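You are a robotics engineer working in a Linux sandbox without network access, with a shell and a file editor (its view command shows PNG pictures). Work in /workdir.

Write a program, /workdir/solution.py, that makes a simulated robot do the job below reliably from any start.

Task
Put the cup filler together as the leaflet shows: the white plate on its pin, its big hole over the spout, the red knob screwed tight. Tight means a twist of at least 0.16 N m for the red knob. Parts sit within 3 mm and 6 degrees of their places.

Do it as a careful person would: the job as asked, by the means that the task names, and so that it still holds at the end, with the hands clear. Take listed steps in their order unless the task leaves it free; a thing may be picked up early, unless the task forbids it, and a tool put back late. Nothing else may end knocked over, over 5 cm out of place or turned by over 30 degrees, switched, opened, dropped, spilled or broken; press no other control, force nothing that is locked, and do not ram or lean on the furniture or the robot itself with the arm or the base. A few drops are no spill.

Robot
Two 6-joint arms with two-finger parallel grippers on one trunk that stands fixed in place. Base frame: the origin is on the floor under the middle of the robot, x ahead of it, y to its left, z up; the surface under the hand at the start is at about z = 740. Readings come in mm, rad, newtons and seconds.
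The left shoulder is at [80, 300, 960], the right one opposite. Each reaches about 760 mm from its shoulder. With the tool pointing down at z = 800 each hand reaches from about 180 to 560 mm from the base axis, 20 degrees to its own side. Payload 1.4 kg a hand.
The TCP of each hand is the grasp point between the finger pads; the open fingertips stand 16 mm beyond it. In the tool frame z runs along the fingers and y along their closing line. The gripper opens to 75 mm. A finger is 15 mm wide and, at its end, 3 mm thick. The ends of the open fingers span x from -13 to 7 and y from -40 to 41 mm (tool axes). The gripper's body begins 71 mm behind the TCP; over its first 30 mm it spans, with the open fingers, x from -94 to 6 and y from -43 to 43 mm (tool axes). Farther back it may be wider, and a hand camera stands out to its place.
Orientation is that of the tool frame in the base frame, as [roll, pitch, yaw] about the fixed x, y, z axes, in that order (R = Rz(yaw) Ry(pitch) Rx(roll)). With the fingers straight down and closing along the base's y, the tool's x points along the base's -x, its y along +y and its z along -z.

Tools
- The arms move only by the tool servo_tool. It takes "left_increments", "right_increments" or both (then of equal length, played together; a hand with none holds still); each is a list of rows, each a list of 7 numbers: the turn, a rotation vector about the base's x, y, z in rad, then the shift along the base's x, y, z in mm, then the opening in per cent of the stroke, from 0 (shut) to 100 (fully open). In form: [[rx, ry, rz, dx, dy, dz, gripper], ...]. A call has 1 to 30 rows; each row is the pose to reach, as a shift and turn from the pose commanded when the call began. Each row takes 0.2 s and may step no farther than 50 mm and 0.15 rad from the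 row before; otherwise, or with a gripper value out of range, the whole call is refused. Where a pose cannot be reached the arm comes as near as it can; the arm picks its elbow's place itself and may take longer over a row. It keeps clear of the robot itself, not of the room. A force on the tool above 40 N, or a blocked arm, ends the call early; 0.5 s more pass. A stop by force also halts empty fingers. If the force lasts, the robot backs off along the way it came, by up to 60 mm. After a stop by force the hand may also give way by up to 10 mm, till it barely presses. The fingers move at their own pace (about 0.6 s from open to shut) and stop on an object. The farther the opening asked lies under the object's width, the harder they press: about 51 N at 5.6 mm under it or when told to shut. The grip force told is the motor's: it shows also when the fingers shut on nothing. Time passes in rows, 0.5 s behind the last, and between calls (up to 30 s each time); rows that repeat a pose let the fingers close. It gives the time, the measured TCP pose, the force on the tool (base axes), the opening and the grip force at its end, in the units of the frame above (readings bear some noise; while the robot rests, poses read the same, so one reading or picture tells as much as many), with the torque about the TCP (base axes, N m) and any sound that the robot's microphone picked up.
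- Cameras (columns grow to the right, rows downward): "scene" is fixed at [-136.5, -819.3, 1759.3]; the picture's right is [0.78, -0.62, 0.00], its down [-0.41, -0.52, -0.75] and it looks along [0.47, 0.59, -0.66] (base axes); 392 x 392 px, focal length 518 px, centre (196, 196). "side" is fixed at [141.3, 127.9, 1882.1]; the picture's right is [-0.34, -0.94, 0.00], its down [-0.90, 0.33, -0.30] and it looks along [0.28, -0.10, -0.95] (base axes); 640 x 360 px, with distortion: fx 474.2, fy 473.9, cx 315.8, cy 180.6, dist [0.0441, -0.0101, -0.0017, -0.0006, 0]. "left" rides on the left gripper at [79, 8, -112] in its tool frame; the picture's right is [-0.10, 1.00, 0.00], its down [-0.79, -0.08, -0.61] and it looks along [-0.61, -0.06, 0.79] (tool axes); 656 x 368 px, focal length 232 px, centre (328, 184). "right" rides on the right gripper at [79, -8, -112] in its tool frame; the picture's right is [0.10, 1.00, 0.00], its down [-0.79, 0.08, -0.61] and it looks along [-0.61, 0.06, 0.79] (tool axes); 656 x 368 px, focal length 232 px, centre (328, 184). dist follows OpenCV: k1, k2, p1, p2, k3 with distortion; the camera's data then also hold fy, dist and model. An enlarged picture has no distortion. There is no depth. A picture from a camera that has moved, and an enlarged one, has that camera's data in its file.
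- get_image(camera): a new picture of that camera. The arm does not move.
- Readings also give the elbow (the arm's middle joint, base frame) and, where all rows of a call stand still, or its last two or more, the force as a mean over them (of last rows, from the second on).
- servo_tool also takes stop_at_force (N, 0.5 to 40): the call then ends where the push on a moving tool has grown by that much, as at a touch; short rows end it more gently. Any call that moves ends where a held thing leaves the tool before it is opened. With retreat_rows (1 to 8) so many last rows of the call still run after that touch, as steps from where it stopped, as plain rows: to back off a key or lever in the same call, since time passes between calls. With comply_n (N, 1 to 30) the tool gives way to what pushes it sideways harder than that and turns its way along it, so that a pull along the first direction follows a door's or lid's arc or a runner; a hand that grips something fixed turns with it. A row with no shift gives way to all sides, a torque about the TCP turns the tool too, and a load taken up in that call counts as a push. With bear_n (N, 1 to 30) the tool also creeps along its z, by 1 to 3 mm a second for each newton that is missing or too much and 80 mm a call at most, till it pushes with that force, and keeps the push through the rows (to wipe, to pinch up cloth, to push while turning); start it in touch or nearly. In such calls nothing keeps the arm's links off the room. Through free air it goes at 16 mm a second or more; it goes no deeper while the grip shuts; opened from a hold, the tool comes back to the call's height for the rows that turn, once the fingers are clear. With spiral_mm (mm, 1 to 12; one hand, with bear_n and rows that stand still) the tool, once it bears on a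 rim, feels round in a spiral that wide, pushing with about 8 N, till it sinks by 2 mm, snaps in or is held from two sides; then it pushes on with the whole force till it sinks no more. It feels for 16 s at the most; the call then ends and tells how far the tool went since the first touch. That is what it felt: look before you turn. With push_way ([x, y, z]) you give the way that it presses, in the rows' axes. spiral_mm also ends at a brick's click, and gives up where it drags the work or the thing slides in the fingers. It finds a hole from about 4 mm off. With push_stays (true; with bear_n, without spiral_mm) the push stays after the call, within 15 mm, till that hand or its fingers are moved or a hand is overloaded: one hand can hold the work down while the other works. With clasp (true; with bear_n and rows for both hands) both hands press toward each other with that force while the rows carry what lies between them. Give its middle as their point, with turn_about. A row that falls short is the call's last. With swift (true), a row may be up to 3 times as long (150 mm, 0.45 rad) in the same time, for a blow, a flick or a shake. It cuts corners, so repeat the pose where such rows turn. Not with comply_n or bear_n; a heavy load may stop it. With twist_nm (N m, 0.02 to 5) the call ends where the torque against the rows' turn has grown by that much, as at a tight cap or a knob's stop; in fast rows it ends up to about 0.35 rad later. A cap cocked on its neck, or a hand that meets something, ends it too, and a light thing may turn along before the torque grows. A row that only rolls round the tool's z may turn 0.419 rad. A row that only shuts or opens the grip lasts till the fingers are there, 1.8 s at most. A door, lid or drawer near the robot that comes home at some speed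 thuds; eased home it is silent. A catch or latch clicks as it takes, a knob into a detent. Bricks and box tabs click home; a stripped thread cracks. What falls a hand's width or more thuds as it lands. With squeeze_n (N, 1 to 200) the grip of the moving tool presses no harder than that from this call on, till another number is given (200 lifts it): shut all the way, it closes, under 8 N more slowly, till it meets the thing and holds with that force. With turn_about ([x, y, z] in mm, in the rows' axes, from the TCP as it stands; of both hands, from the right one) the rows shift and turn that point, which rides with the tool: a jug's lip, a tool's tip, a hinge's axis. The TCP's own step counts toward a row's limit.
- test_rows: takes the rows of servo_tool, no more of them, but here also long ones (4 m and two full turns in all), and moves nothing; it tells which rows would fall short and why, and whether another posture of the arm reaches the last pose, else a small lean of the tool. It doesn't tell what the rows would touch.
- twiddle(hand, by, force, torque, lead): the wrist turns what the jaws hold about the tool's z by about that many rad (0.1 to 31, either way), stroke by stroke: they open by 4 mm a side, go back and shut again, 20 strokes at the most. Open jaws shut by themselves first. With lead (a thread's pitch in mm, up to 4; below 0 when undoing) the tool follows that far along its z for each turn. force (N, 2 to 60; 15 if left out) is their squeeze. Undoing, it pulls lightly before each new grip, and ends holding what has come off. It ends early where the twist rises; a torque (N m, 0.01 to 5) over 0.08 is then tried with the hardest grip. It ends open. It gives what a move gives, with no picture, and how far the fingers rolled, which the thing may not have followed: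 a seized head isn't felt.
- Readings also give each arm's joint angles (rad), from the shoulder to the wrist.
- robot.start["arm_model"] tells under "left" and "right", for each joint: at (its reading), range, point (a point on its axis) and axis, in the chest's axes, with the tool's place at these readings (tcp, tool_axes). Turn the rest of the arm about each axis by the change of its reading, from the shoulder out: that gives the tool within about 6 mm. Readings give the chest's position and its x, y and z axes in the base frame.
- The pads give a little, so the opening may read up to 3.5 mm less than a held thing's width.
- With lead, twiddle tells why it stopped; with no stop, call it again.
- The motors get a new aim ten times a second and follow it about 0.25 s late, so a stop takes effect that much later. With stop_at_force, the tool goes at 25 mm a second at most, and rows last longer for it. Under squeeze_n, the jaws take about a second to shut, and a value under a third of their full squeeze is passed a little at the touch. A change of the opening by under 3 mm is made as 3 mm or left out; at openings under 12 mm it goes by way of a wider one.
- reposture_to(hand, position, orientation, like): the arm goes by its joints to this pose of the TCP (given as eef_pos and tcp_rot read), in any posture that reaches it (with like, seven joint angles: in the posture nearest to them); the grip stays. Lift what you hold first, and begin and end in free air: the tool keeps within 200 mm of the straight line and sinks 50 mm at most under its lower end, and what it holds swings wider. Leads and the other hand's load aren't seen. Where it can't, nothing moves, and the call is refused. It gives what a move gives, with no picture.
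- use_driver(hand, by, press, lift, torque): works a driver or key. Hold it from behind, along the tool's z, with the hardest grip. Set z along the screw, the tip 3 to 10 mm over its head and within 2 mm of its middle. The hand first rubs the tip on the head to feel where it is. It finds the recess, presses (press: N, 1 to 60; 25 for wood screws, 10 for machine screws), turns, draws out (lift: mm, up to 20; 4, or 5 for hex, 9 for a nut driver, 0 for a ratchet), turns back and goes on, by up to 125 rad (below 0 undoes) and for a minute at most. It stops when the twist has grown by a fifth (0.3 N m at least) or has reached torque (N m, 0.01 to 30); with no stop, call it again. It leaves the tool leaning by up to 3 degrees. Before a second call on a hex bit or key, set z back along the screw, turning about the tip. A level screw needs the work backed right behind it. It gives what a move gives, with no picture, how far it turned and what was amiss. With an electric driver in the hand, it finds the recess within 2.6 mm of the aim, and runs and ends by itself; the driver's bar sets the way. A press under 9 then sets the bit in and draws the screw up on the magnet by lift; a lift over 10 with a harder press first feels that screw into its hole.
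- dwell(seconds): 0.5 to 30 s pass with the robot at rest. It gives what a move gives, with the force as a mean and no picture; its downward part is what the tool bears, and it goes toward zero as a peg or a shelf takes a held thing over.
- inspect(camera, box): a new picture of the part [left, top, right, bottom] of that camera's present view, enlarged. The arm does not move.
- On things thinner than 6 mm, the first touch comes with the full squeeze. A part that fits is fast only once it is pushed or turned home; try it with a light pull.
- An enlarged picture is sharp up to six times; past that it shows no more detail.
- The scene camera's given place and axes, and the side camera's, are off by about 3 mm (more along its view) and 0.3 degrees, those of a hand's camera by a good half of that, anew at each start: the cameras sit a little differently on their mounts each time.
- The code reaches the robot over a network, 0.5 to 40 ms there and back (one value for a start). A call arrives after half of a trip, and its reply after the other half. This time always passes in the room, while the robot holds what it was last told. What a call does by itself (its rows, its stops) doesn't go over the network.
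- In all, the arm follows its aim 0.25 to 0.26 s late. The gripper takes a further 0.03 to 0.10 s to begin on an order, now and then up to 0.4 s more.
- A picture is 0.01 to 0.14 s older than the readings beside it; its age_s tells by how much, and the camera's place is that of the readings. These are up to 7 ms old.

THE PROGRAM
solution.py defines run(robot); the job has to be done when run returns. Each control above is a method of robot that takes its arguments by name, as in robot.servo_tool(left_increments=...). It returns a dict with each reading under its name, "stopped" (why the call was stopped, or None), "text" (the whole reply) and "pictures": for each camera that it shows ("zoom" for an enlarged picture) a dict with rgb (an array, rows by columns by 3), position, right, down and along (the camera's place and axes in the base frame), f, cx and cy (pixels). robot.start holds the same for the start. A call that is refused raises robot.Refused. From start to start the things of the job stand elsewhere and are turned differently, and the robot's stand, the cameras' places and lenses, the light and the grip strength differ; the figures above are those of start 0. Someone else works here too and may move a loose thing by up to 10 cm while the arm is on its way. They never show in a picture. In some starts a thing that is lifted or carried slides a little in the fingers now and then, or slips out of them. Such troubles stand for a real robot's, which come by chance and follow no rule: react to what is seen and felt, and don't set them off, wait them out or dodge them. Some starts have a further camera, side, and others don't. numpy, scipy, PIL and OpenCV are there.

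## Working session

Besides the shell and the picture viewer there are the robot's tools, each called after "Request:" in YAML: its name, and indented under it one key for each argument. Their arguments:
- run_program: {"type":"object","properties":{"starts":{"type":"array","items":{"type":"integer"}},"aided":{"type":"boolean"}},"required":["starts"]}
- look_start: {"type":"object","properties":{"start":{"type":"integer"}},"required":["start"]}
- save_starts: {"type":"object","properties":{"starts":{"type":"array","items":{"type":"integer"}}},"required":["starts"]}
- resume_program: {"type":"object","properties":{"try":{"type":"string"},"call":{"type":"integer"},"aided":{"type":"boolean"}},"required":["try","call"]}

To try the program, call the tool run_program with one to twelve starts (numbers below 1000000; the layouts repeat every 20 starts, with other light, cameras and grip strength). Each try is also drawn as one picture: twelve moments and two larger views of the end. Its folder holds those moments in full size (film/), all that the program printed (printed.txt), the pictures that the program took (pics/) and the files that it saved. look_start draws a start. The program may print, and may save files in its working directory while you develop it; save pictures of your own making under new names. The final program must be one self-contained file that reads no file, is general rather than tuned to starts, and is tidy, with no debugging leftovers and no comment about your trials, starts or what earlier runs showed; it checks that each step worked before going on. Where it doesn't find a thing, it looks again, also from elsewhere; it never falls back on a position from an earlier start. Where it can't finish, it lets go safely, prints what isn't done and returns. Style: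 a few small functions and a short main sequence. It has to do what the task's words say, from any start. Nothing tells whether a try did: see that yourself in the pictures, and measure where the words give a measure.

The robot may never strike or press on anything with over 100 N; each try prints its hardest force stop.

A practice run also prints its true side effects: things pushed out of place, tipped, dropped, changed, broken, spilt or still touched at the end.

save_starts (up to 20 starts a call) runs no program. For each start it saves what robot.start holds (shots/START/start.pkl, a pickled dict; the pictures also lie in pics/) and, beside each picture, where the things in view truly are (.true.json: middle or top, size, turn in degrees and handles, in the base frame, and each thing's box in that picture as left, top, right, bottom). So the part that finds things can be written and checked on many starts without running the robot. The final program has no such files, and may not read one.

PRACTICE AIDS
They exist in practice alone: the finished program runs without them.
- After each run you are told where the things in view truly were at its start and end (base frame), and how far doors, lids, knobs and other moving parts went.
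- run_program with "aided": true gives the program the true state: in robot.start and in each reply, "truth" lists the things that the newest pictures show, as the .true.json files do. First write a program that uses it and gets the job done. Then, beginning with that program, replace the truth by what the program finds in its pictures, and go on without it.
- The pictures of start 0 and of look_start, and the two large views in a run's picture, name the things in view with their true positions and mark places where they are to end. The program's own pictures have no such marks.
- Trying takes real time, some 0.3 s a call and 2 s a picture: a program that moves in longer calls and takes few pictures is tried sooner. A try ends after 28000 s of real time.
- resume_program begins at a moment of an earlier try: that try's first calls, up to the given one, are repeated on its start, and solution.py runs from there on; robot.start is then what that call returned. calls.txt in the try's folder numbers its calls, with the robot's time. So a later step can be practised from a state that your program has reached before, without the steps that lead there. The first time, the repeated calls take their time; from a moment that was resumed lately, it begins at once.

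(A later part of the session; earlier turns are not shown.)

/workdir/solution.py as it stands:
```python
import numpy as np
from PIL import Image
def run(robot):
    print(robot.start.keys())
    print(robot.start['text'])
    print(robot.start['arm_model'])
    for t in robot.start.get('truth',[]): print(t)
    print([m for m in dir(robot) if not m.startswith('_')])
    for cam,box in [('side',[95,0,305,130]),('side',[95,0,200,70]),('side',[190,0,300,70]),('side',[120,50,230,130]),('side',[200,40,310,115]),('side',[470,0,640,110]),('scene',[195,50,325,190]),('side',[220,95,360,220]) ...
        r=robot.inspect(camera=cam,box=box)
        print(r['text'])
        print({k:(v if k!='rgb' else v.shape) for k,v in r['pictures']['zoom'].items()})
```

View /workdir/pics/leaf.png

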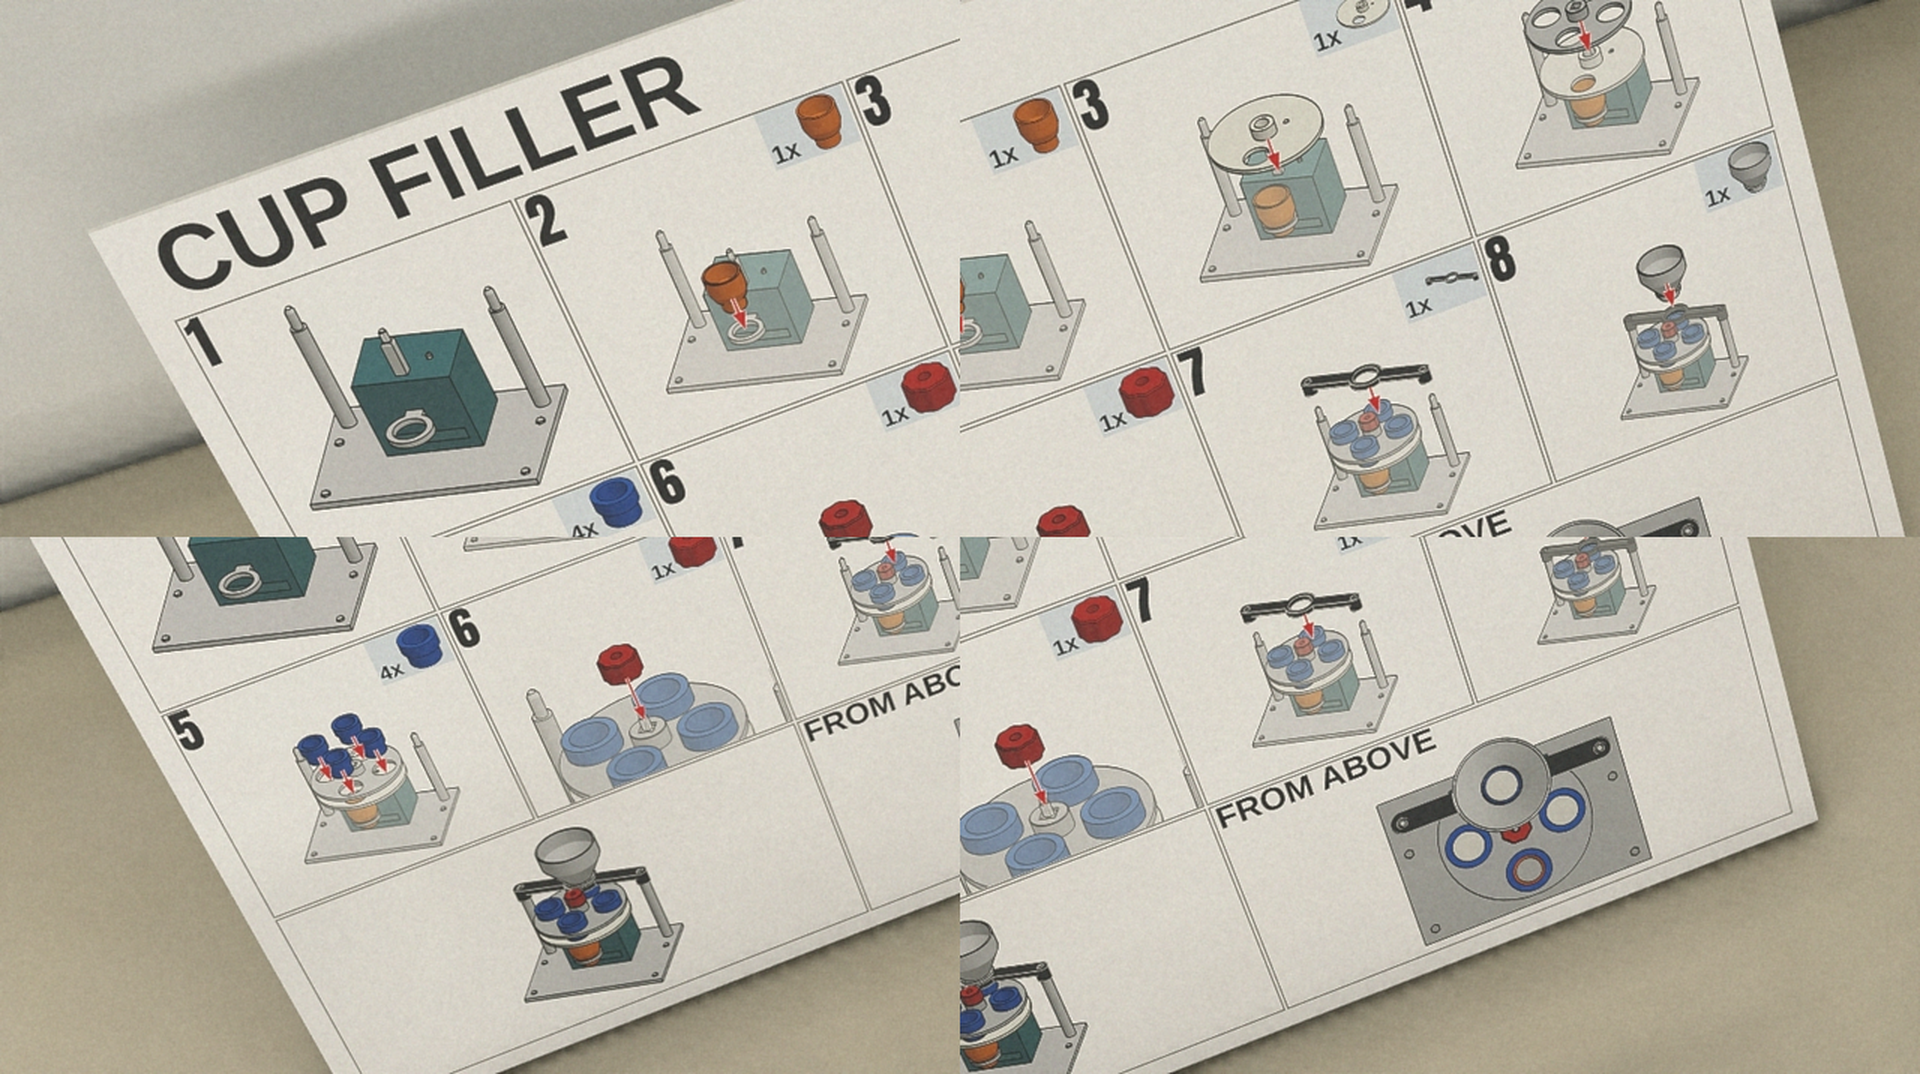

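View /workdir/pics/all_scene.png

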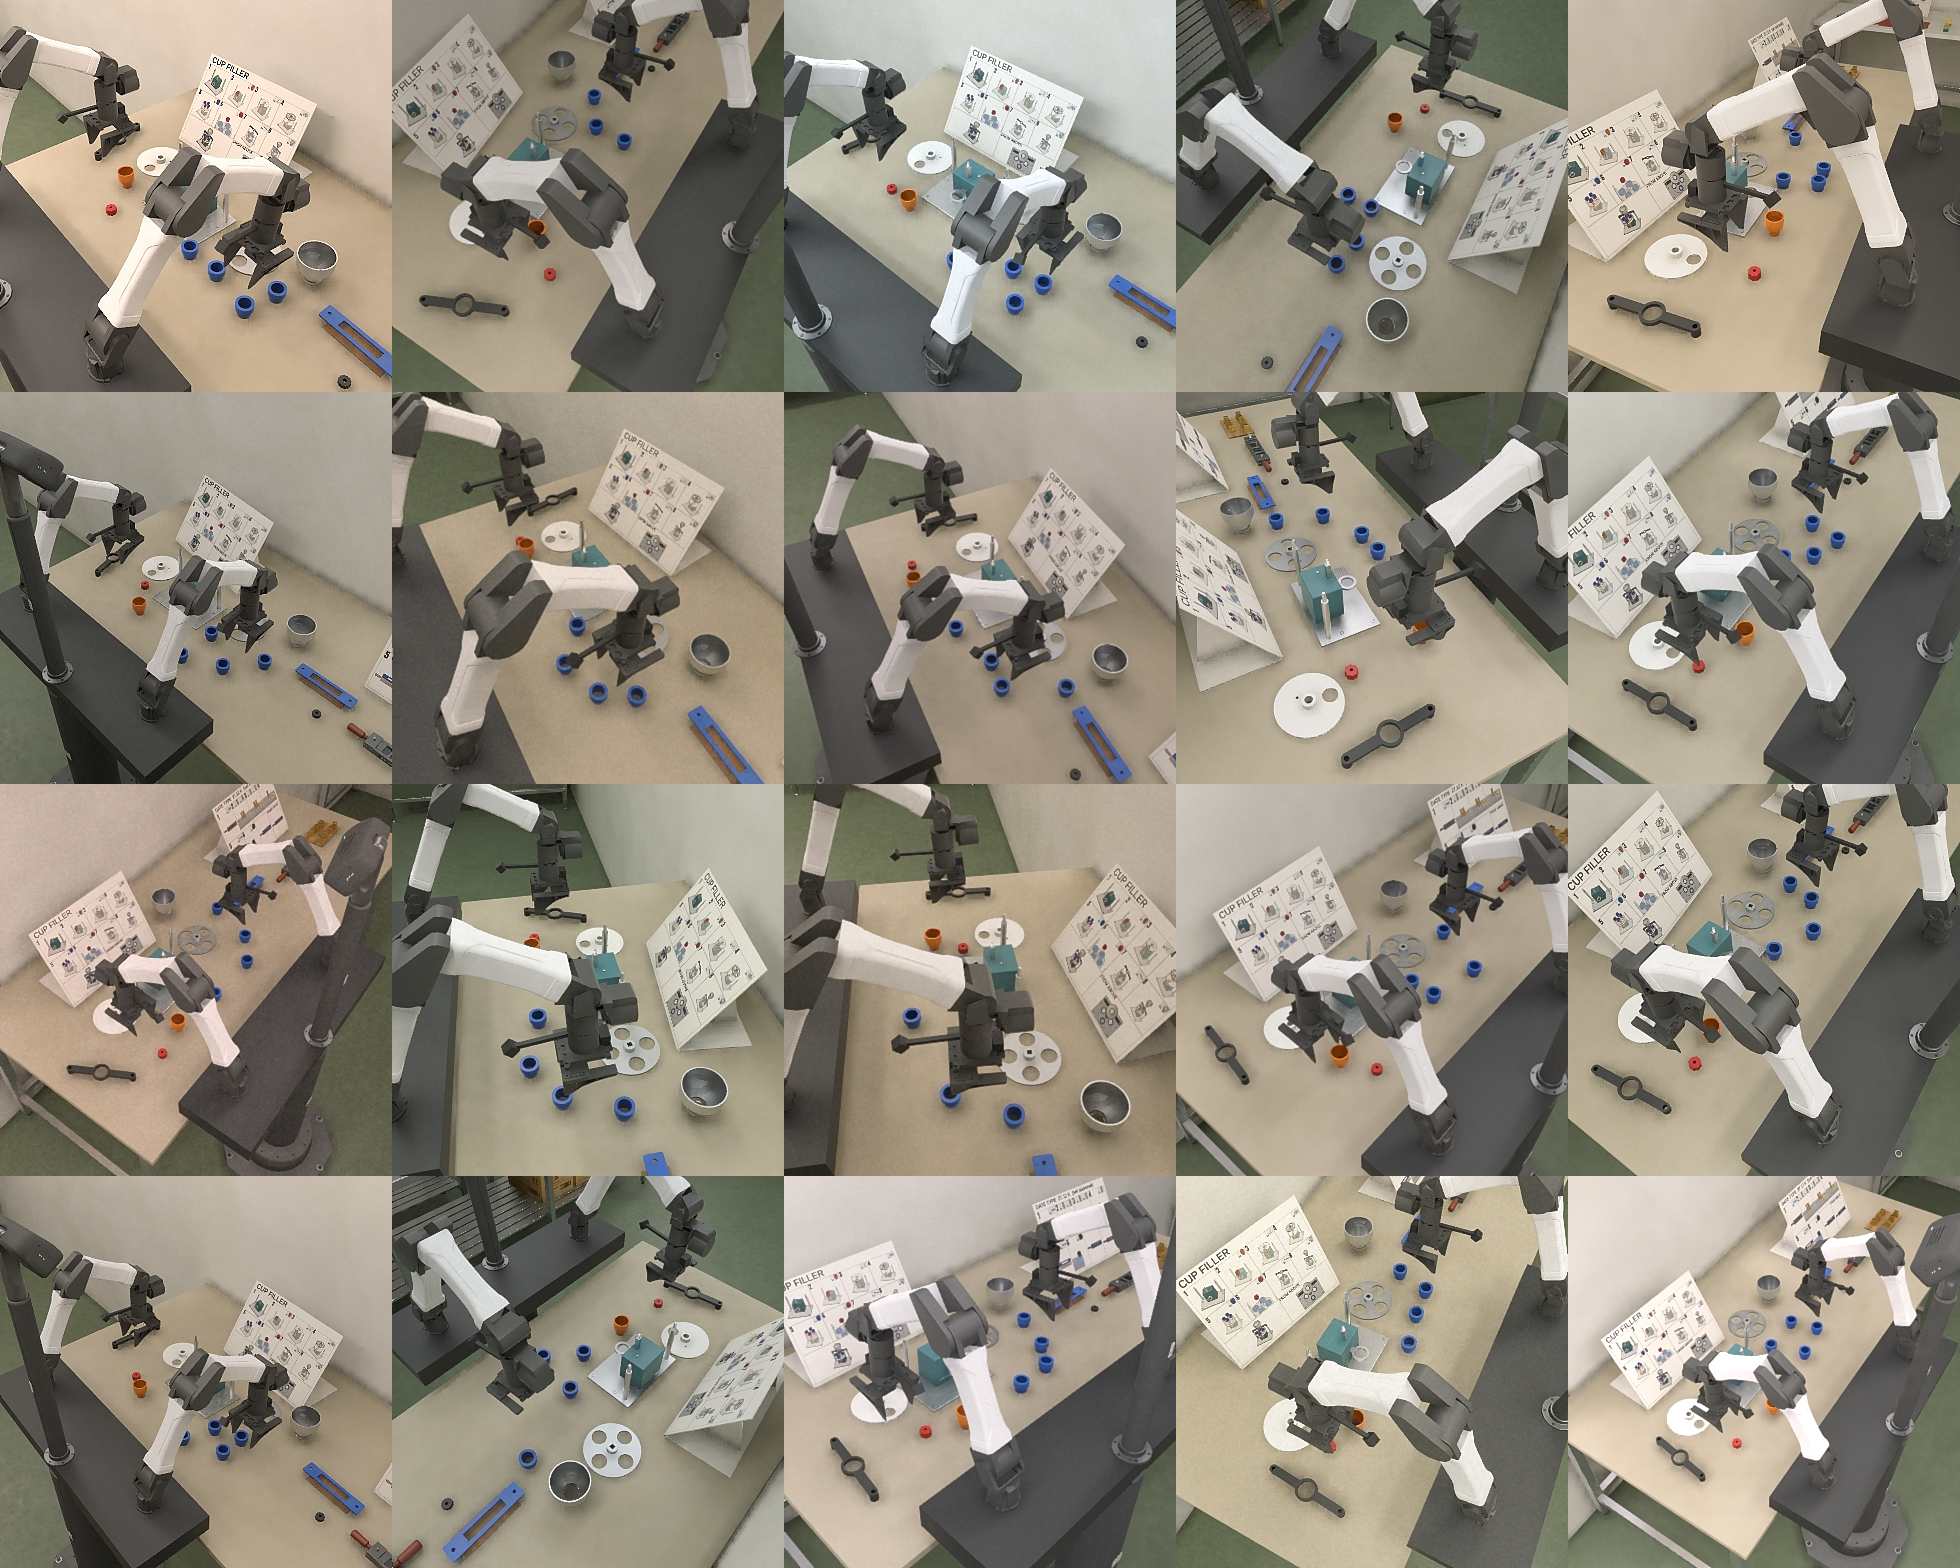

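View /workdir/pics/all_side.png

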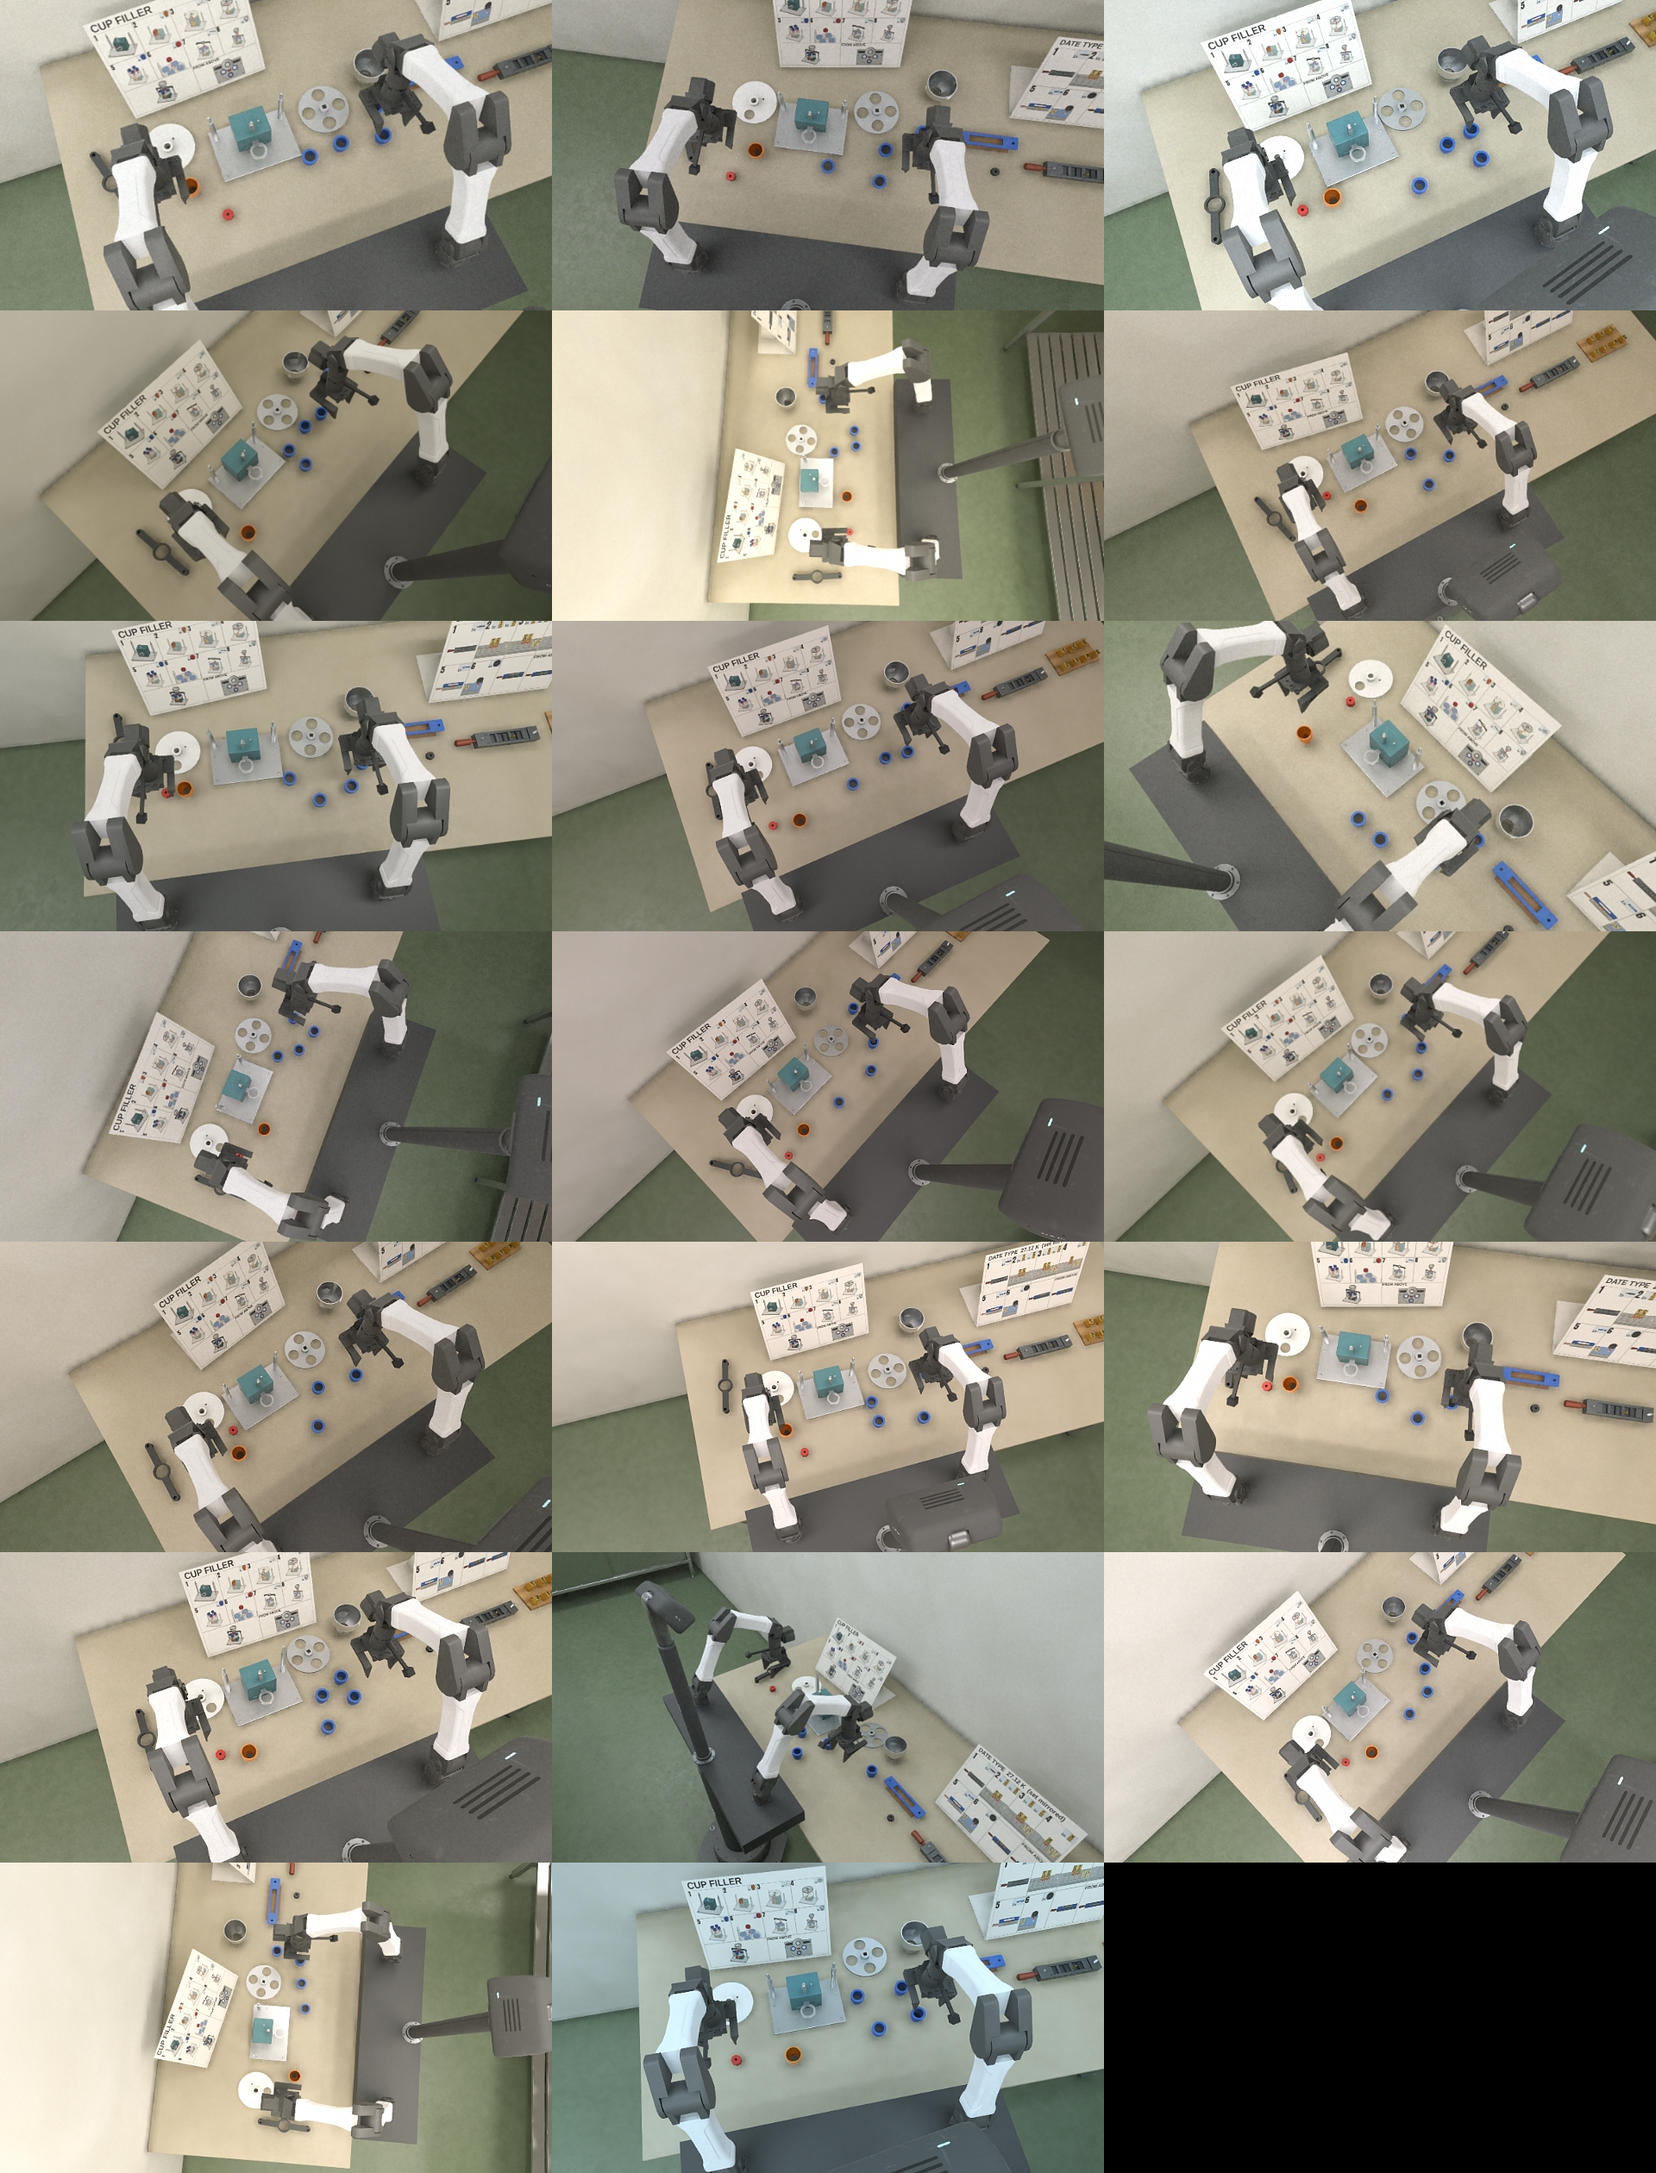

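```bash
cd /workdir; cat > tab.py <<'E'
import json,glob,pickle,numpy as np
for i in range(20):
    T={}
    for f in glob.glob(f'shots/{i}/pics/*.true.json'):
        for t in json.load(open(f))['things']:
            T[(t['name'],tuple(t['centre']))]=t
    s=pickle.load(open(f'shots/{i}/start.pkl','rb'))
    print(i,' '.join(f"{k[0].split()[-1][:4]}({k[1][0]:.0f},{k[1][1]:.0f},{t['yaw']:.0f})" for k,t in sorted(T.items()) if k[0].split()[-1] not in('frame','rest')), 'z',list(T.values())[0]['foot_top_z'][0])
    print('    ',s['left_eef_pos'],s['right_eef_pos'],s['chest position'],{c:(np.round(p['position']).tolist(),round(p['f'])) for c,p in s['pictures'].items() if c in('scene','side')}, s['pictures']['left']['f'])
E
python3 tab.py; python3 -c "import scipy,cv2,numpy;print(scipy.__version__,cv2.__version__,numpy.__version__)"; python3 -c "import matplotlib" 
```

```text
0 brid(549,451,18) cup(413,-316,-74) cup(426,-93,-121) cup(433,-192,-78) cup(503,-333,-113) whee(559,-193,-91) spou(453,249,-100) knob(353,178,-96) hopp(614,-349,-81) nut(455,-580,-90) plat(600,279,-81) z 740.0
     [399.7, 300.8, 884.5] [400.3, -301.0, 884.4] [0.0, 0.0, 960.0] {'scene': ([-136.0, -819.0, 1759.0], 518), 'side': ([141.0, 128.0, 1882.0], 474)} 232.5
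1 brid(459,454,24) cup(370,-204,-110) cup(397,-33,-79) cup(477,-214,-80) cup(552,-330,-75) whee(611,-173,-79) spou(415,204,-60) knob(326,279,-107) hopp(702,-365,-88) nut(455,-580,-90) plat(592,246,-102) z 740.0
     [397.3, 299.1, 885.8] [398.7, -300.7, 884.4] [0.0, 0.1, 959.9] {'scene': ([30.0, 591.0, 1737.0], 410), 'side': ([188.0, -47.0, 1956.0], 427)} 232.5
2 brid(525,465,-14) cup(330,-289,-91) cup(330,-86,-109) cup(411,-220,-99) cup(422,-309,-113) leaf(806,101,-90) whee(589,-157,-103) spou(396,156,-57) knob(408,246,-59) hopp(635,-348,-58) nut(455,-580,-90) plat(589,257,-95) z 740.0
     [399.4, 300.5, 885.4] [398.2, -299.1, 884.8] [0.0, 0.2, 960.0] {'scene': ([-233.0, -658.0, 1920.0], 518), 'side': ([48.0, 180.0, 1895.0], 474)} 232.5
3 brid(538,427,3) cup(381,-107,-88) cup(459,-109,-79) cup(467,-300,-120) cup(477,-219,-78) whee(600,-207,-91) spou(366,201,-75) knob(415,327,-84) hopp(656,-370,-92) nut(455,-580,-90) plat(573,275,-85) z 740.0
     [399.4, 300.4, 885.0] [400.1, -300.9, 884.3] [-0.1, 0.2, 959.9] {'scene': ([731.0, -566.0, 1709.0], 380), 'side': ([192.0, 278.0, 1907.0], 402)} 232.5
4 brid(511,462,3) cup(339,-134,-80) cup(347,-212,-75) cup(441,-105,-80) cup(500,-372,-63) leaf(790,154,-95) whee(603,-168,-99) spou(383,107,-84) knob(367,267,-104) hopp(674,-350,-53) nut(455,-580,-90) plat(571,284,-86) z 740.0
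     [399.3, 299.1, 885.4] [397.3, -299.4, 884.8] [0.2, -0.0, 959.9] {'scene': ([77.0, 871.0, 1466.0], 413), 'side': ([481.0, 158.0, 1987.0], 302)} 232.5
5 brid(480,433,15) cup(317,-140,-99) cup(379,-267,-105) cup(457,-140,-75) cup(489,-348,-74) leaf(814,141,-100) whee(584,-185,-85) spou(363,127,-66) knob(467,221,-127) hopp(650,-364,-74) nut(455,-580,-90) plat(586,264,-92) z 740.0
     [399.3, 300.1, 884.9] [399.7, -300.7, 884.3] [-0.1, 0.0, 960.2] {'scene': ([-477.0, -1017.0, 2081.0], 538), 'side': ([92.0, 204.0, 2286.0], 474)} 232.5
6 brid(628,449,9) cup(347,-183,-113) cup(379,-292,-56) cup(430,-95,-115) cup(454,-344,-87) whee(575,-191,-102) spou(433,243,-87) knob(437,311,-119) hopp(652,-357,-84) nut(455,-580,-90) plat(577,268,-98) z 740.0
     [399.4, 300.2, 885.1] [399.1, -300.6, 884.6] [-0.0, -0.0, 960.1] {'scene': ([149.0, -639.0, 1637.0], 391), 'side': ([136.0, -1.0, 1917.0], 419)} 232.5
7 brid(543,432,-8) cup(362,-51,-66) cup(396,-294,-84) cup(407,-206,-117) cup(556,-372,-113) whee(585,-189,-109) spou(312,179,-58) knob(337,277,-94) hopp(686,-373,-87) nut(455,-580,-90) plat(584,271,-78) z 740.0
     [400.2, 300.4, 884.8] [399.5, -300.9, 884.0] [-0.0, -0.0, 959.9] {'scene': ([50.0, -892.0, 1936.0], 479), 'side': ([157.0, 153.0, 1960.0], 381)} 232.5
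8 brid(562,427,5) cup(334,-77,-123) cup(343,-167,-111) cup(414,-309,-76) cup(556,-347,-85) whee(561,-200,-95) spou(375,242,-106) knob(570,257,-81) hopp(662,-378,-88) nut(455,-580,-90) plat(683,285,-91) z 740.0
     [399.7, 300.3, 885.2] [398.5, -301.0, 884.7] [-0.0, -0.1, 959.9] {'scene': ([758.0, 744.0, 1566.0], 417), 'side': ([206.0, -308.0, 1884.0], 442)} 232.5
9 brid(463,428,0) cup(348,-292,-83) cup(379,-196,-80) cup(449,-315,-61) cup(450,-138,-107) leaf(794,130,-86) whee(580,-189,-84) spou(391,157,-92) knob(446,290,-120) hopp(655,-351,-105) nut(455,-580,-90) plat(578,290,-90) z 740.0
     [399.4, 300.9, 885.2] [398.8, -300.2, 884.6] [0.0, 0.0, 960.0] {'scene': ([-76.0, 818.0, 1926.0], 538), 'side': ([366.0, 133.0, 1951.0], 342)} 232.5
10 brid(453,456,29) cup(337,-202,-118) cup(343,-7,-90) cup(414,-306,-83) cup(589,-371,-110) leaf(793,105,-93) whee(562,-196,-88) spou(367,173,-103) knob(344,285,-107) hopp(755,-239,-105) nut(455,-580,-90) plat(572,260,-85) z 740.0
     [399.9, 298.8, 884.4] [400.2, -300.3, 884.2] [0.0, 0.0, 960.0] {'scene': ([-302.0, 970.0, 2242.0], 538), 'side': ([212.0, 215.0, 1910.0], 329)} 232.5
11 brid(467,420,-22) cup(330,-187,-56) cup(364,-43,-71) cup(395,-282,-77) cup(522,-333,-68) whee(578,-166,-82) spou(373,226,-74) knob(386,308,-121) hopp(684,-349,-75) nut(455,-580,-90) plat(590,258,-88) z 740.0
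     [399.6, 300.6, 885.1] [398.7, -300.4, 884.3] [0.0, -0.1, 959.9] {'scene': ([363.0, -767.0, 1597.0], 419), 'side': ([231.0, 166.0, 1968.0], 359)} 232.5
12 brid(484,464,-2) cup(313,-60,-78) cup(388,-286,-97) cup(426,-145,-97) cup(515,-351,-82) whee(582,-199,-97) spou(385,218,-76) knob(469,192,-106) hopp(689,-378,-90) nut(455,-580,-90) plat(588,247,-92) z 740.0
     [398.4, 300.7, 885.7] [399.0, -300.4, 884.5] [0.1, -0.2, 959.8] {'scene': ([391.0, -741.0, 1611.0], 428), 'side': ([204.0, 206.0, 1931.0], 393)} 232.5
13 brid(660,427,-10) cup(331,-272,-110) cup(361,-104,-112) cup(441,-101,-93) cup(501,-347,-101) whee(557,-205,-90) spou(412,241,-113) knob(323,194,-107) hopp(714,-346,-69) nut(455,-580,-90) plat(601,246,-79) z 740.0
     [399.5, 299.1, 885.2] [399.4, -299.4, 884.4] [0.1, 0.1, 960.0] {'scene': ([-168.0, 780.0, 1940.0], 526), 'side': ([1.0, 201.0, 2254.0], 474)} 232.5
14 brid(479,449,7) cup(361,-198,-122) cup(416,-73,-62) cup(429,-301,-97) cup(520,-323,-75) whee(571,-177,-77) spou(407,228,-97) knob(394,314,-89) hopp(642,-345,-100) nut(455,-580,-90) plat(583,280,-89) z 740.0
     [399.0, 300.6, 885.4] [399.9, -300.8, 884.4] [-0.1, -0.1, 960.0] {'scene': ([44.0, 531.0, 1734.0], 420), 'side': ([251.0, -83.0, 1930.0], 411)} 232.5
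15 brid(513,440,-2) cup(324,-109,-118) cup(385,-235,-69) cup(432,-140,-61) cup(469,-228,-106) whee(607,-173,-79) spou(339,157,-88) knob(377,241,-103) hopp(649,-332,-92) nut(455,-580,-90) plat(587,235,-66) z 740.0
     [399.4, 299.1, 885.3] [399.7, -300.7, 884.2] [-0.1, -0.0, 960.0] {'scene': ([-370.0, -1034.0, 2095.0], 538), 'side': ([39.0, 207.0, 1875.0], 419)} 232.5
16 brid(478,433,8) cup(307,-124,-60) cup(387,-28,-56) cup(451,-152,-90) cup(520,-376,-94) leaf(804,140,-85) whee(653,-203,-93) spou(404,130,-97) knob(418,316,-51) hopp(654,-358,-77) nut(455,-580,-90) plat(578,246,-92) z 740.0
     [400.1, 300.6, 884.8] [399.5, -300.3, 884.5] [-0.1, -0.2, 959.8] {'scene': ([879.0, -537.0, 1655.0], 370), 'side': ([-196.0, -1125.0, 2162.0], 474)} 232.5
17 brid(425,427,-7) cup(348,-83,-115) cup(358,-202,-82) cup(431,-268,-96) cup(562,-333,-84) whee(626,-174,-95) spou(350,130,-82) knob(399,225,-62) hopp(693,-354,-65) nut(455,-580,-90) plat(576,242,-94) z 740.0
     [397.3, 301.0, 887.0] [399.8, -300.3, 884.1] [0.1, -0.0, 959.9] {'scene': ([-389.0, 814.0, 1731.0], 537), 'side': ([265.0, 191.0, 1960.0], 353)} 232.5
18 brid(434,424,-4) cup(382,-72,-116) cup(406,-181,-103) cup(418,-281,-64) cup(523,-315,-118) whee(569,-178,-100) spou(407,214,-66) knob(438,300,-112) hopp(703,-370,-86) nut(455,-580,-90) plat(563,289,-91) z 740.0
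     [399.3, 299.1, 885.2] [399.4, -300.7, 884.4] [-0.2, -0.0, 960.0] {'scene': ([194.0, 536.0, 1777.0], 403), 'side': ([509.0, 124.0, 2310.0], 420)} 232.5
19 brid(502,434,-8) cup(393,-170,-79) cup(418,-304,-124) cup(515,-128,-84) cup(518,-278,-121) leaf(803,126,-93) whee(668,-191,-81) spou(355,108,-80) knob(383,286,-117) hopp(673,-355,-68) nut(455,-580,-90) plat(582,286,-97) z 740.0
     [399.7, 299.1, 884.7] [399.0, -300.7, 884.5] [-0.0, -0.0, 959.9] {'scene': ([-200.0, 1021.0, 2278.0], 538), 'side': ([43.0, 72.0, 1899.0], 438)} 232.5
1.16.1 4.12.0 2.3.5Traceback (most recent call last):
  File "<string>", line 1, in <module>
    import matplotlib
ModuleNotFoundError: No module named 'matplotlib'
```

```bash
mkdir -p /workdir/dev; cd /workdir/dev; cat > kin.py <<'E'
import numpy as np, pickle
from scipy.spatial.transform import Rotation as Rot
from scipy.optimize import least_squares
S=pickle.load(open('/workdir/shots/0/start.pkl','rb'))
def rv(v): return Rot.from_rotvec(v).as_matrix()
def fk(m,q,full=False):
    R=np.eye(3); t=np.zeros(3); pts=[];axs=[]
    for i in range(7):
        a=np.array(m['axis'][i]); p=np.array(m['point'][i])
        pts.append(R@p+t+[0,0,960]); axs.append(R@a)
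        if i==2: continue
        r=rv(a/np.linalg.norm(a)*(q[i]-m['at'][i]))
        t=R@(p-r@p)+t; R=R@r
    P=R@np.array(m['tcp'])+t+[0,0,960]; O=R@np.array(m['tool_axes']).T
    return (P,O,np.array(pts),np.array(axs)) if full else (P,O)
def tool(head,lean):
    return rv([0,0,head])@rv([0,-lean,0])@np.diag([-1.,1,-1])
J=[0,1,3,4,5,6]
def ik(m,P,O,q0=None):
    q=np.array(m['at'] if q0 is None else q0,float); lo,hi=np.array(m['range']).T
    for it in range(60):
        p,o,pts,axs=fk(m,q,True)
        e=np.r_[P-p,200*Rot.from_matrix(O@o.T).as_rotvec()]
        if np.linalg.norm(e)<0.05: break
        A=np.array([np.r_[np.cross(axs[i],p-pts[i]),200*axs[i]] for i in J]).T
        d=np.linalg.solve(A.T@A+25*np.eye(6),A.T@e); d*=min(1,0.3/np.abs(d).max())
        q[J]+=d; q=np.clip(q,lo,hi)
    return q,np.linalg.norm(e)
if __name__=='__main__':
    for hand,P in [('left',[540,50,870]),('right',[540,50,870]),('right',[700,-360,830]),('right',[668,-191,765]),('left',[683,285,765])]:
        m=S['arm_model'][hand]; print(hand,P)
        for lean in range(-40,70,10):
            s=''
            for head in range(-180,181,15):
                q,e=ik(m,np.array(P,float),tool(np.radians(head),np.radians(lean)))
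                s+=f'{q[3]:5.1f}' if e<1 else '    .'
            print(f'{lean:4d}',s)
        print('    ',''.join(f'{h:5d}' for h in range(-180,181,15)))
E
python3 kin.py
python3 - <<'E'
import json,numpy as np
c=json.load(open('/workdir/runs/002_start0/pics/008_zoom.json'))
def bp(u,v,z):
    d=np.array(c['along'])+np.array(c['right'])*(u-c['cx'])/c['f']+np.array(c['down'])*(v-c['cy'])/c['f']
    p=np.array(c['position']); return (p+d*(z-p[2])/d[2]).round(1)
for n,u,v,z in [('bl',235,331,746),('br',490,241,746),('tl',180,170,746),('tr',428,84,746),('shaft',327,163,830),('post',207,193,746),('post',421,121,746)]: print(n,bp(u,v,z))
E
```

```text
left [540, 50, 870]
 -40     .    .  1.3  0.7    .    .    .    .    .    .    .    .    .    .    .    .    .    .  1.1    .    .    .    .    .    .
 -30     .    .  1.1  0.6    .    .    .    .    .    .    .    .    .    .    .    .    .    .  1.0    .    .    .    .    .    .
 -20     .    .  1.0  0.5    .    .    .    .    .    .    .    .    .    .    .    .    .    .  0.9    .    .    .    .    .    .
 -10     .    .  0.7    .    .    .    .    .    .    .    .    .    .    .    .    .    .    .  0.6    .    .    .    .    .    .
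   0     .    .    .    .    .    .    .    .    .    .    .    .    .    .    .    .    .    .    .    .    .    .    .    .    .
  10     .    .    .    .    .    .    .    .    .    .    .    .    .    .    .    .    .    .    .    .    .    .    .    .    .
  20     .    .    .    .    .    .    .  0.2  0.6  0.7  0.7  0.7  0.6  0.4    .    .    .    .    .    .    .    .    .    .    .
  30     .    .    .    .    .    .  0.6  0.9  1.1  1.1  1.2  1.2  1.1  1.0  0.7    .    .    .    .    .    .    .    .    .    .
  40     .    .    .    .    .    .  0.9  1.2  1.4  1.5  1.5  1.5  1.4  1.2  1.0  0.5    .    .    .    .    .    .    .    .    .
  50     .    .    .    .    .    .  1.1  1.4  1.6  1.7  1.7  1.7  1.6  1.5  1.2  0.7    .    .    .    .    .    .    .    .    .
  60     .    .    .    .    .    .  1.2  1.6  1.8  1.9  1.9  1.9  1.8  1.6  1.3  0.8    .    .    .    .    .    .    .    .    .
      -180 -165 -150 -135 -120 -105  -90  -75  -60  -45  -30  -15    0   15   30   45   60   75   90  105  120  135  150  165  180
right [540, 50, 870]
 -40     .    .    .    .    .    .    .    .    .    .    .    .    .    .    .    .    .    .    .    .    .    .    .    .    .
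 -30     .    .    .    .    .    .    .    .    .    .    .    .    .    .    .    .    .    .    .    .    .    .    .    .    .
 -20     .    .    .    .    .    .    .    .    .    .    .    .    .    .    .    .    .    .    .    .    .    .    .    .    .
 -10     .    .    .    .    .    .    .    .    .    .    .    .    .    .    .    .    .    .    .    .    .    .    .    .    .
   0     .    .    .    .    .    .    .    .    .    .    .    .    .    .    .    .    .    .    .    .    .    .    .    .    .
  10     .    .    .    .    .    .    .    .    .    .    .    .    .    .    .    .    .    .    .    .    .    .    .    .    .
  20     .    .    .    .    .    .    .    .    .    .    .    .    .    .    .    .    .    .    .    .    .    .    .    .    .
  30     .    .    .    .    .    .    .    .    .    .    .    .    .  0.2  0.5  0.5    .    .    .    .    .    .    .    .    .
  40     .    .    .    .    .    .    .    .    .    .    .  0.2  0.8  1.0  1.1  1.1  1.0  0.8    .    .    .    .    .    .    .
  50     .    .    .    .    .    .    .    .    .    .    .  0.9  1.2  1.3  1.4  1.4  1.3  1.1  0.8    .    .    .    .    .    .
  60     .    .    .    .    .    .    .    .    .    .    .  1.1  1.4  1.6  1.6  1.6  1.5  1.4  1.0    .    .    .    .    .    .
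      -180 -165 -150 -135 -120 -105  -90  -75  -60  -45  -30  -15    0   15   30   45   60   75   90  105  120  135  150  165  180
right [700, -360, 830]
 -40     .    .    .    .    .    .    .    .    .    .    .    .    .    .    .    .    .    .    .    .    .    .    .    .    .
 -30     .    .    .    .    .    .    .    .    .    .    .    .    .    .    .    .    .    .    .    .    .    .    .    .    .
 -20     .    .    .    .    .    .    .    .    .    .    .    .    .    .    .    .    .    .    .    .    .    .    .    .    .
 -10     .    .    .    .    .    .    .    .    .    .    .    .    .    .    .    .    .    .    .    .    .    .    .    .    .
   0     .    .    .    .    .    .    .    .    .    .    .    .    .    .    .    .    .    .    .    .    .    .    .    .    .
  10     .    .    .    .    .    .    .    .    .    .    .    .    .    .    .    .    .    .    .    .    .    .    .    .    .
  20     .    .    .    .    .    .    .    .    .    .    .    .    .    .    .    .    .    .    .    .    .    .    .    .    .
  30     .    .    .    .    .    .    .    .    .    .    .    .    .    .    .    .    .    .    .    .    .    .    .    .    .
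  40     .    .    .    .    .    .    .    .    .    .    .  0.5  0.6  0.2    .    .    .    .    .    .    .    .    .    .    .
  50     .    .    .    .    .    .    .    .    .  0.6  0.9  1.1  1.1  1.0  0.7    .    .    .    .    .    .    .    .    .    .
  60     .    .    .    .    .    .    .    .    .  1.0  1.2  1.3  1.4  1.3  1.1  0.6    .    .    .    .    .    .    .    .    .
      -180 -165 -150 -135 -120 -105  -90  -75  -60  -45  -30  -15    0   15   30   45   60   75   90  105  120  135  150  165  180
right [668, -191, 765]
 -40     .    .    .    .    .    .    .    .    .    .    .    .    .    .    .    .    .    .    .    .    .    .    .    .    .
 -30     .    .    .    .    .    .    .    .    .    .    .    .    .    .    .    .    .    .    .    .    .    .    .    .    .
 -20     .    .    .    .    .    .    .    .    .    .    .    .    .    .    .    .    .    .    .    .    .    .    .    .    .
 -10     .    .    .    .    .    .    .    .    .    .    .    .    .    .    .    .    .    .    .    .    .    .    .    .    .
   0     .    .    .    .    .    .    .    .    .    .    .    .    .    .    .    .    .    .    .    .    .    .    .    .    .
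  10     .    .    .    .    .    .    .    .    .    .    .    .    .    .    .    .    .    .    .    .    .    .    .    .    .
  20     .    .    .    .    .    .    .    .    .    .    .    .    .    .    .    .    .    .    .    .    .    .    .    .    .
  30     .    .    .    .    .    .    .    .    .    .    .    .    .  0.2    .    .    .    .    .    .    .    .    .    .    .
  40     .    .    .    .    .    .    .    .    .    .  0.6  0.9  1.0  1.0  0.9  0.8    .    .    .    .    .    .    .    .    .
  50     .    .    .    .    .    .    .    .    .  0.5  1.0  1.2  1.3  1.3  1.3  1.1  0.8    .    .    .    .    .    .    .    .
  60     .    .    .    .    .    .    .    .    .  0.8  1.2  1.4  1.5  1.5  1.5  1.3  1.0    .    .    .    .    .    .    .    .
      -180 -165 -150 -135 -120 -105  -90  -75  -60  -45  -30  -15    0   15   30   45   60   75   90  105  120  135  150  165  180
left [683, 285, 765]
 -40     .    .    .    .    .    .    .    .    .    .    .    .    .    .    .    .    .    .    .    .    .    .    .    .    .
 -30     .    .    .    .    .    .    .    .    .    .    .    .    .    .    .    .    .    .    .    .    .    .    .    .    .
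 -20     .    .    .    .    .    .    .    .    .    .    .    .    .    .    .    .    .    .    .    .    .    .    .    .    .
 -10     .    .    .    .    .    .    .    .    .    .    .    .    .    .    .    .    .    .    .    .    .    .    .    .    .
   0     .    .    .    .    .    .    .    .    .    .    .    .    .    .    .    .    .    .    .    .    .    .    .    .    .
  10     .    .    .    .    .    .    .    .    .    .    .    .    .    .    .    .    .    .    .    .    .    .    .    .    .
  20     .    .    .    .    .    .    .    .    .    .    .    .    .    .    .    .    .    .    .    .    .    .    .    .    .
  30     .    .    .    .    .    .    .    .    .    .    .    .    .    .    .    .    .    .    .    .    .    .    .    .    .
  40     .    .    .    .    .    .    .    .    .  0.2  0.8  0.9  1.0  0.9  0.7    .    .    .    .    .    .    .    .    .    .
  50     .    .    .    .    .    .    .    .    .  0.9  1.1  1.3  1.3  1.2  1.1  0.8    .    .    .    .    .    .    .    .    .
  60     .    .    .    .    .    .    .    .  0.5  1.1  1.3  1.5  1.5  1.4  1.3  1.0    .    .    .    .    .    .    .    .    .
      -180 -165 -150 -135 -120 -105  -90  -75  -60  -45  -30  -15    0   15   30   45   60   75   90  105  120  135  150  165  180
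bl [453.4 158.8 746. ]
br [453.9 -76.2 746. ]
tl [610.6 159.1 746. ]
tr [612.9 -77.8 746. ]
shaft [540.1  40.8 830. ]
post [581.6 143.1 746. ]
post [581.1 -59.1 746. ]
```

```bash
cd /workdir; cat > dev/base.py <<'E'
import numpy as np, pickle, time
from scipy.spatial.transform import Rotation as Rot
def rv(v): return Rot.from_rotvec(v).as_matrix()
def tool(head,lean):
    return rv([0,0,np.radians(head)])@rv([0,-np.radians(lean),0])@np.diag([-1.,1,-1])
LOG=[]
class Arm:
    def __init__(s,robot,hand):
        s.r=robot; s.h=hand; s.last=robot.start
        s.P,s.R=s.read(); s.g=100
    def read(s):
        return np.array(s.last[s.h+'_eef_pos'],float),Rot.from_euler('xyz',s.last[s.h+'_tcp_rot']).as_matrix()
    def move(s,P=None,R=None,g=None,step=35,turn=0.12,hold=1,**kw):
        P=s.P if P is None else np.array(P,float); R=s.R if R is None else R; s.g=s.g if g is None else g
        d=P-s.P; w=Rot.from_matrix(R@s.R.T).as_rotvec()
        n=max(1,int(np.ceil(max(np.linalg.norm(d)/step,np.linalg.norm(w)/turn))))
        rows=[[*(w*k/n),*(d*k/n),s.g] for k in list(range(1,n+1))+[n]*hold]
        s.last=s.r.servo_tool(**{s.h+'_increments':[[float(x) for x in r] for r in rows]},**kw)
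        s.P,s.R=P,R
        p,r=s.read()
        print(s.h,'cmd',P.round(1),'err',(p-P).round(1),np.degrees(Rot.from_matrix(r@R.T).as_rotvec()).round(2),'F',s.last[s.h+'_wrist_force'],'gap',s.last[s.h+'_finger_gap'],s.last['stopped'],list(s.last.get('pictures',{})),'t',s.last['time'])
        return s.last
def proj(c,P):
    d=np.array(P,float)-c['position']; z=d@c['along']
    return np.array([c['cx']+c['f']*(d@c['right'])/z,c['cy']+c['f']*(d@c['down'])/z]),z
E
cat dev/base.py > solution.py; cat >> solution.py <<'E'
def zoom(robot,cam,c,P,rad):
    uv,z=proj(c,P); r=c['f']*rad/z
    h,w=c['rgb'].shape[:2]
    rx=r*w/h
    box=[max(0,uv[0]-rx),max(0,uv[1]-r),min(w,uv[0]+rx),min(h,uv[1]+r)]
    o=robot.inspect(camera=cam,box=[int(x) for x in box]); return o
def run(robot):
    L=Arm(robot,'left'); R=Arm(robot,'right')
    R.move([330,-420,1000],tool(-30,0))
    print(R.last['text'])
    L.move([330,450,1000],tool(30,0))
    T={t['name']:t for t in robot.start['truth']}
    for cam in ['side','scene']:
        c=robot.get_image(camera=cam)['pictures'][cam]
        zoom(robot,cam,c,[545,42,820],130)
        zoom(robot,cam,c,[535,42,820],70)
    for P,h,l in [([430,170,930],-40,10),([400,60,920],-10,15),([380,60,860],-10,35),([480,200,880],-75,30),([450,100,1000],-20,0)]:
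        L.move(P,tool(h,l))
        o=robot.get_image(camera='left'); c=o['pictures']['left']
        print(o['text'])
        zoom(robot,'left',c,[545,42,820],120)
        zoom(robot,'left',c,[535,42,830],55)
E
```

```text
(no output)
```

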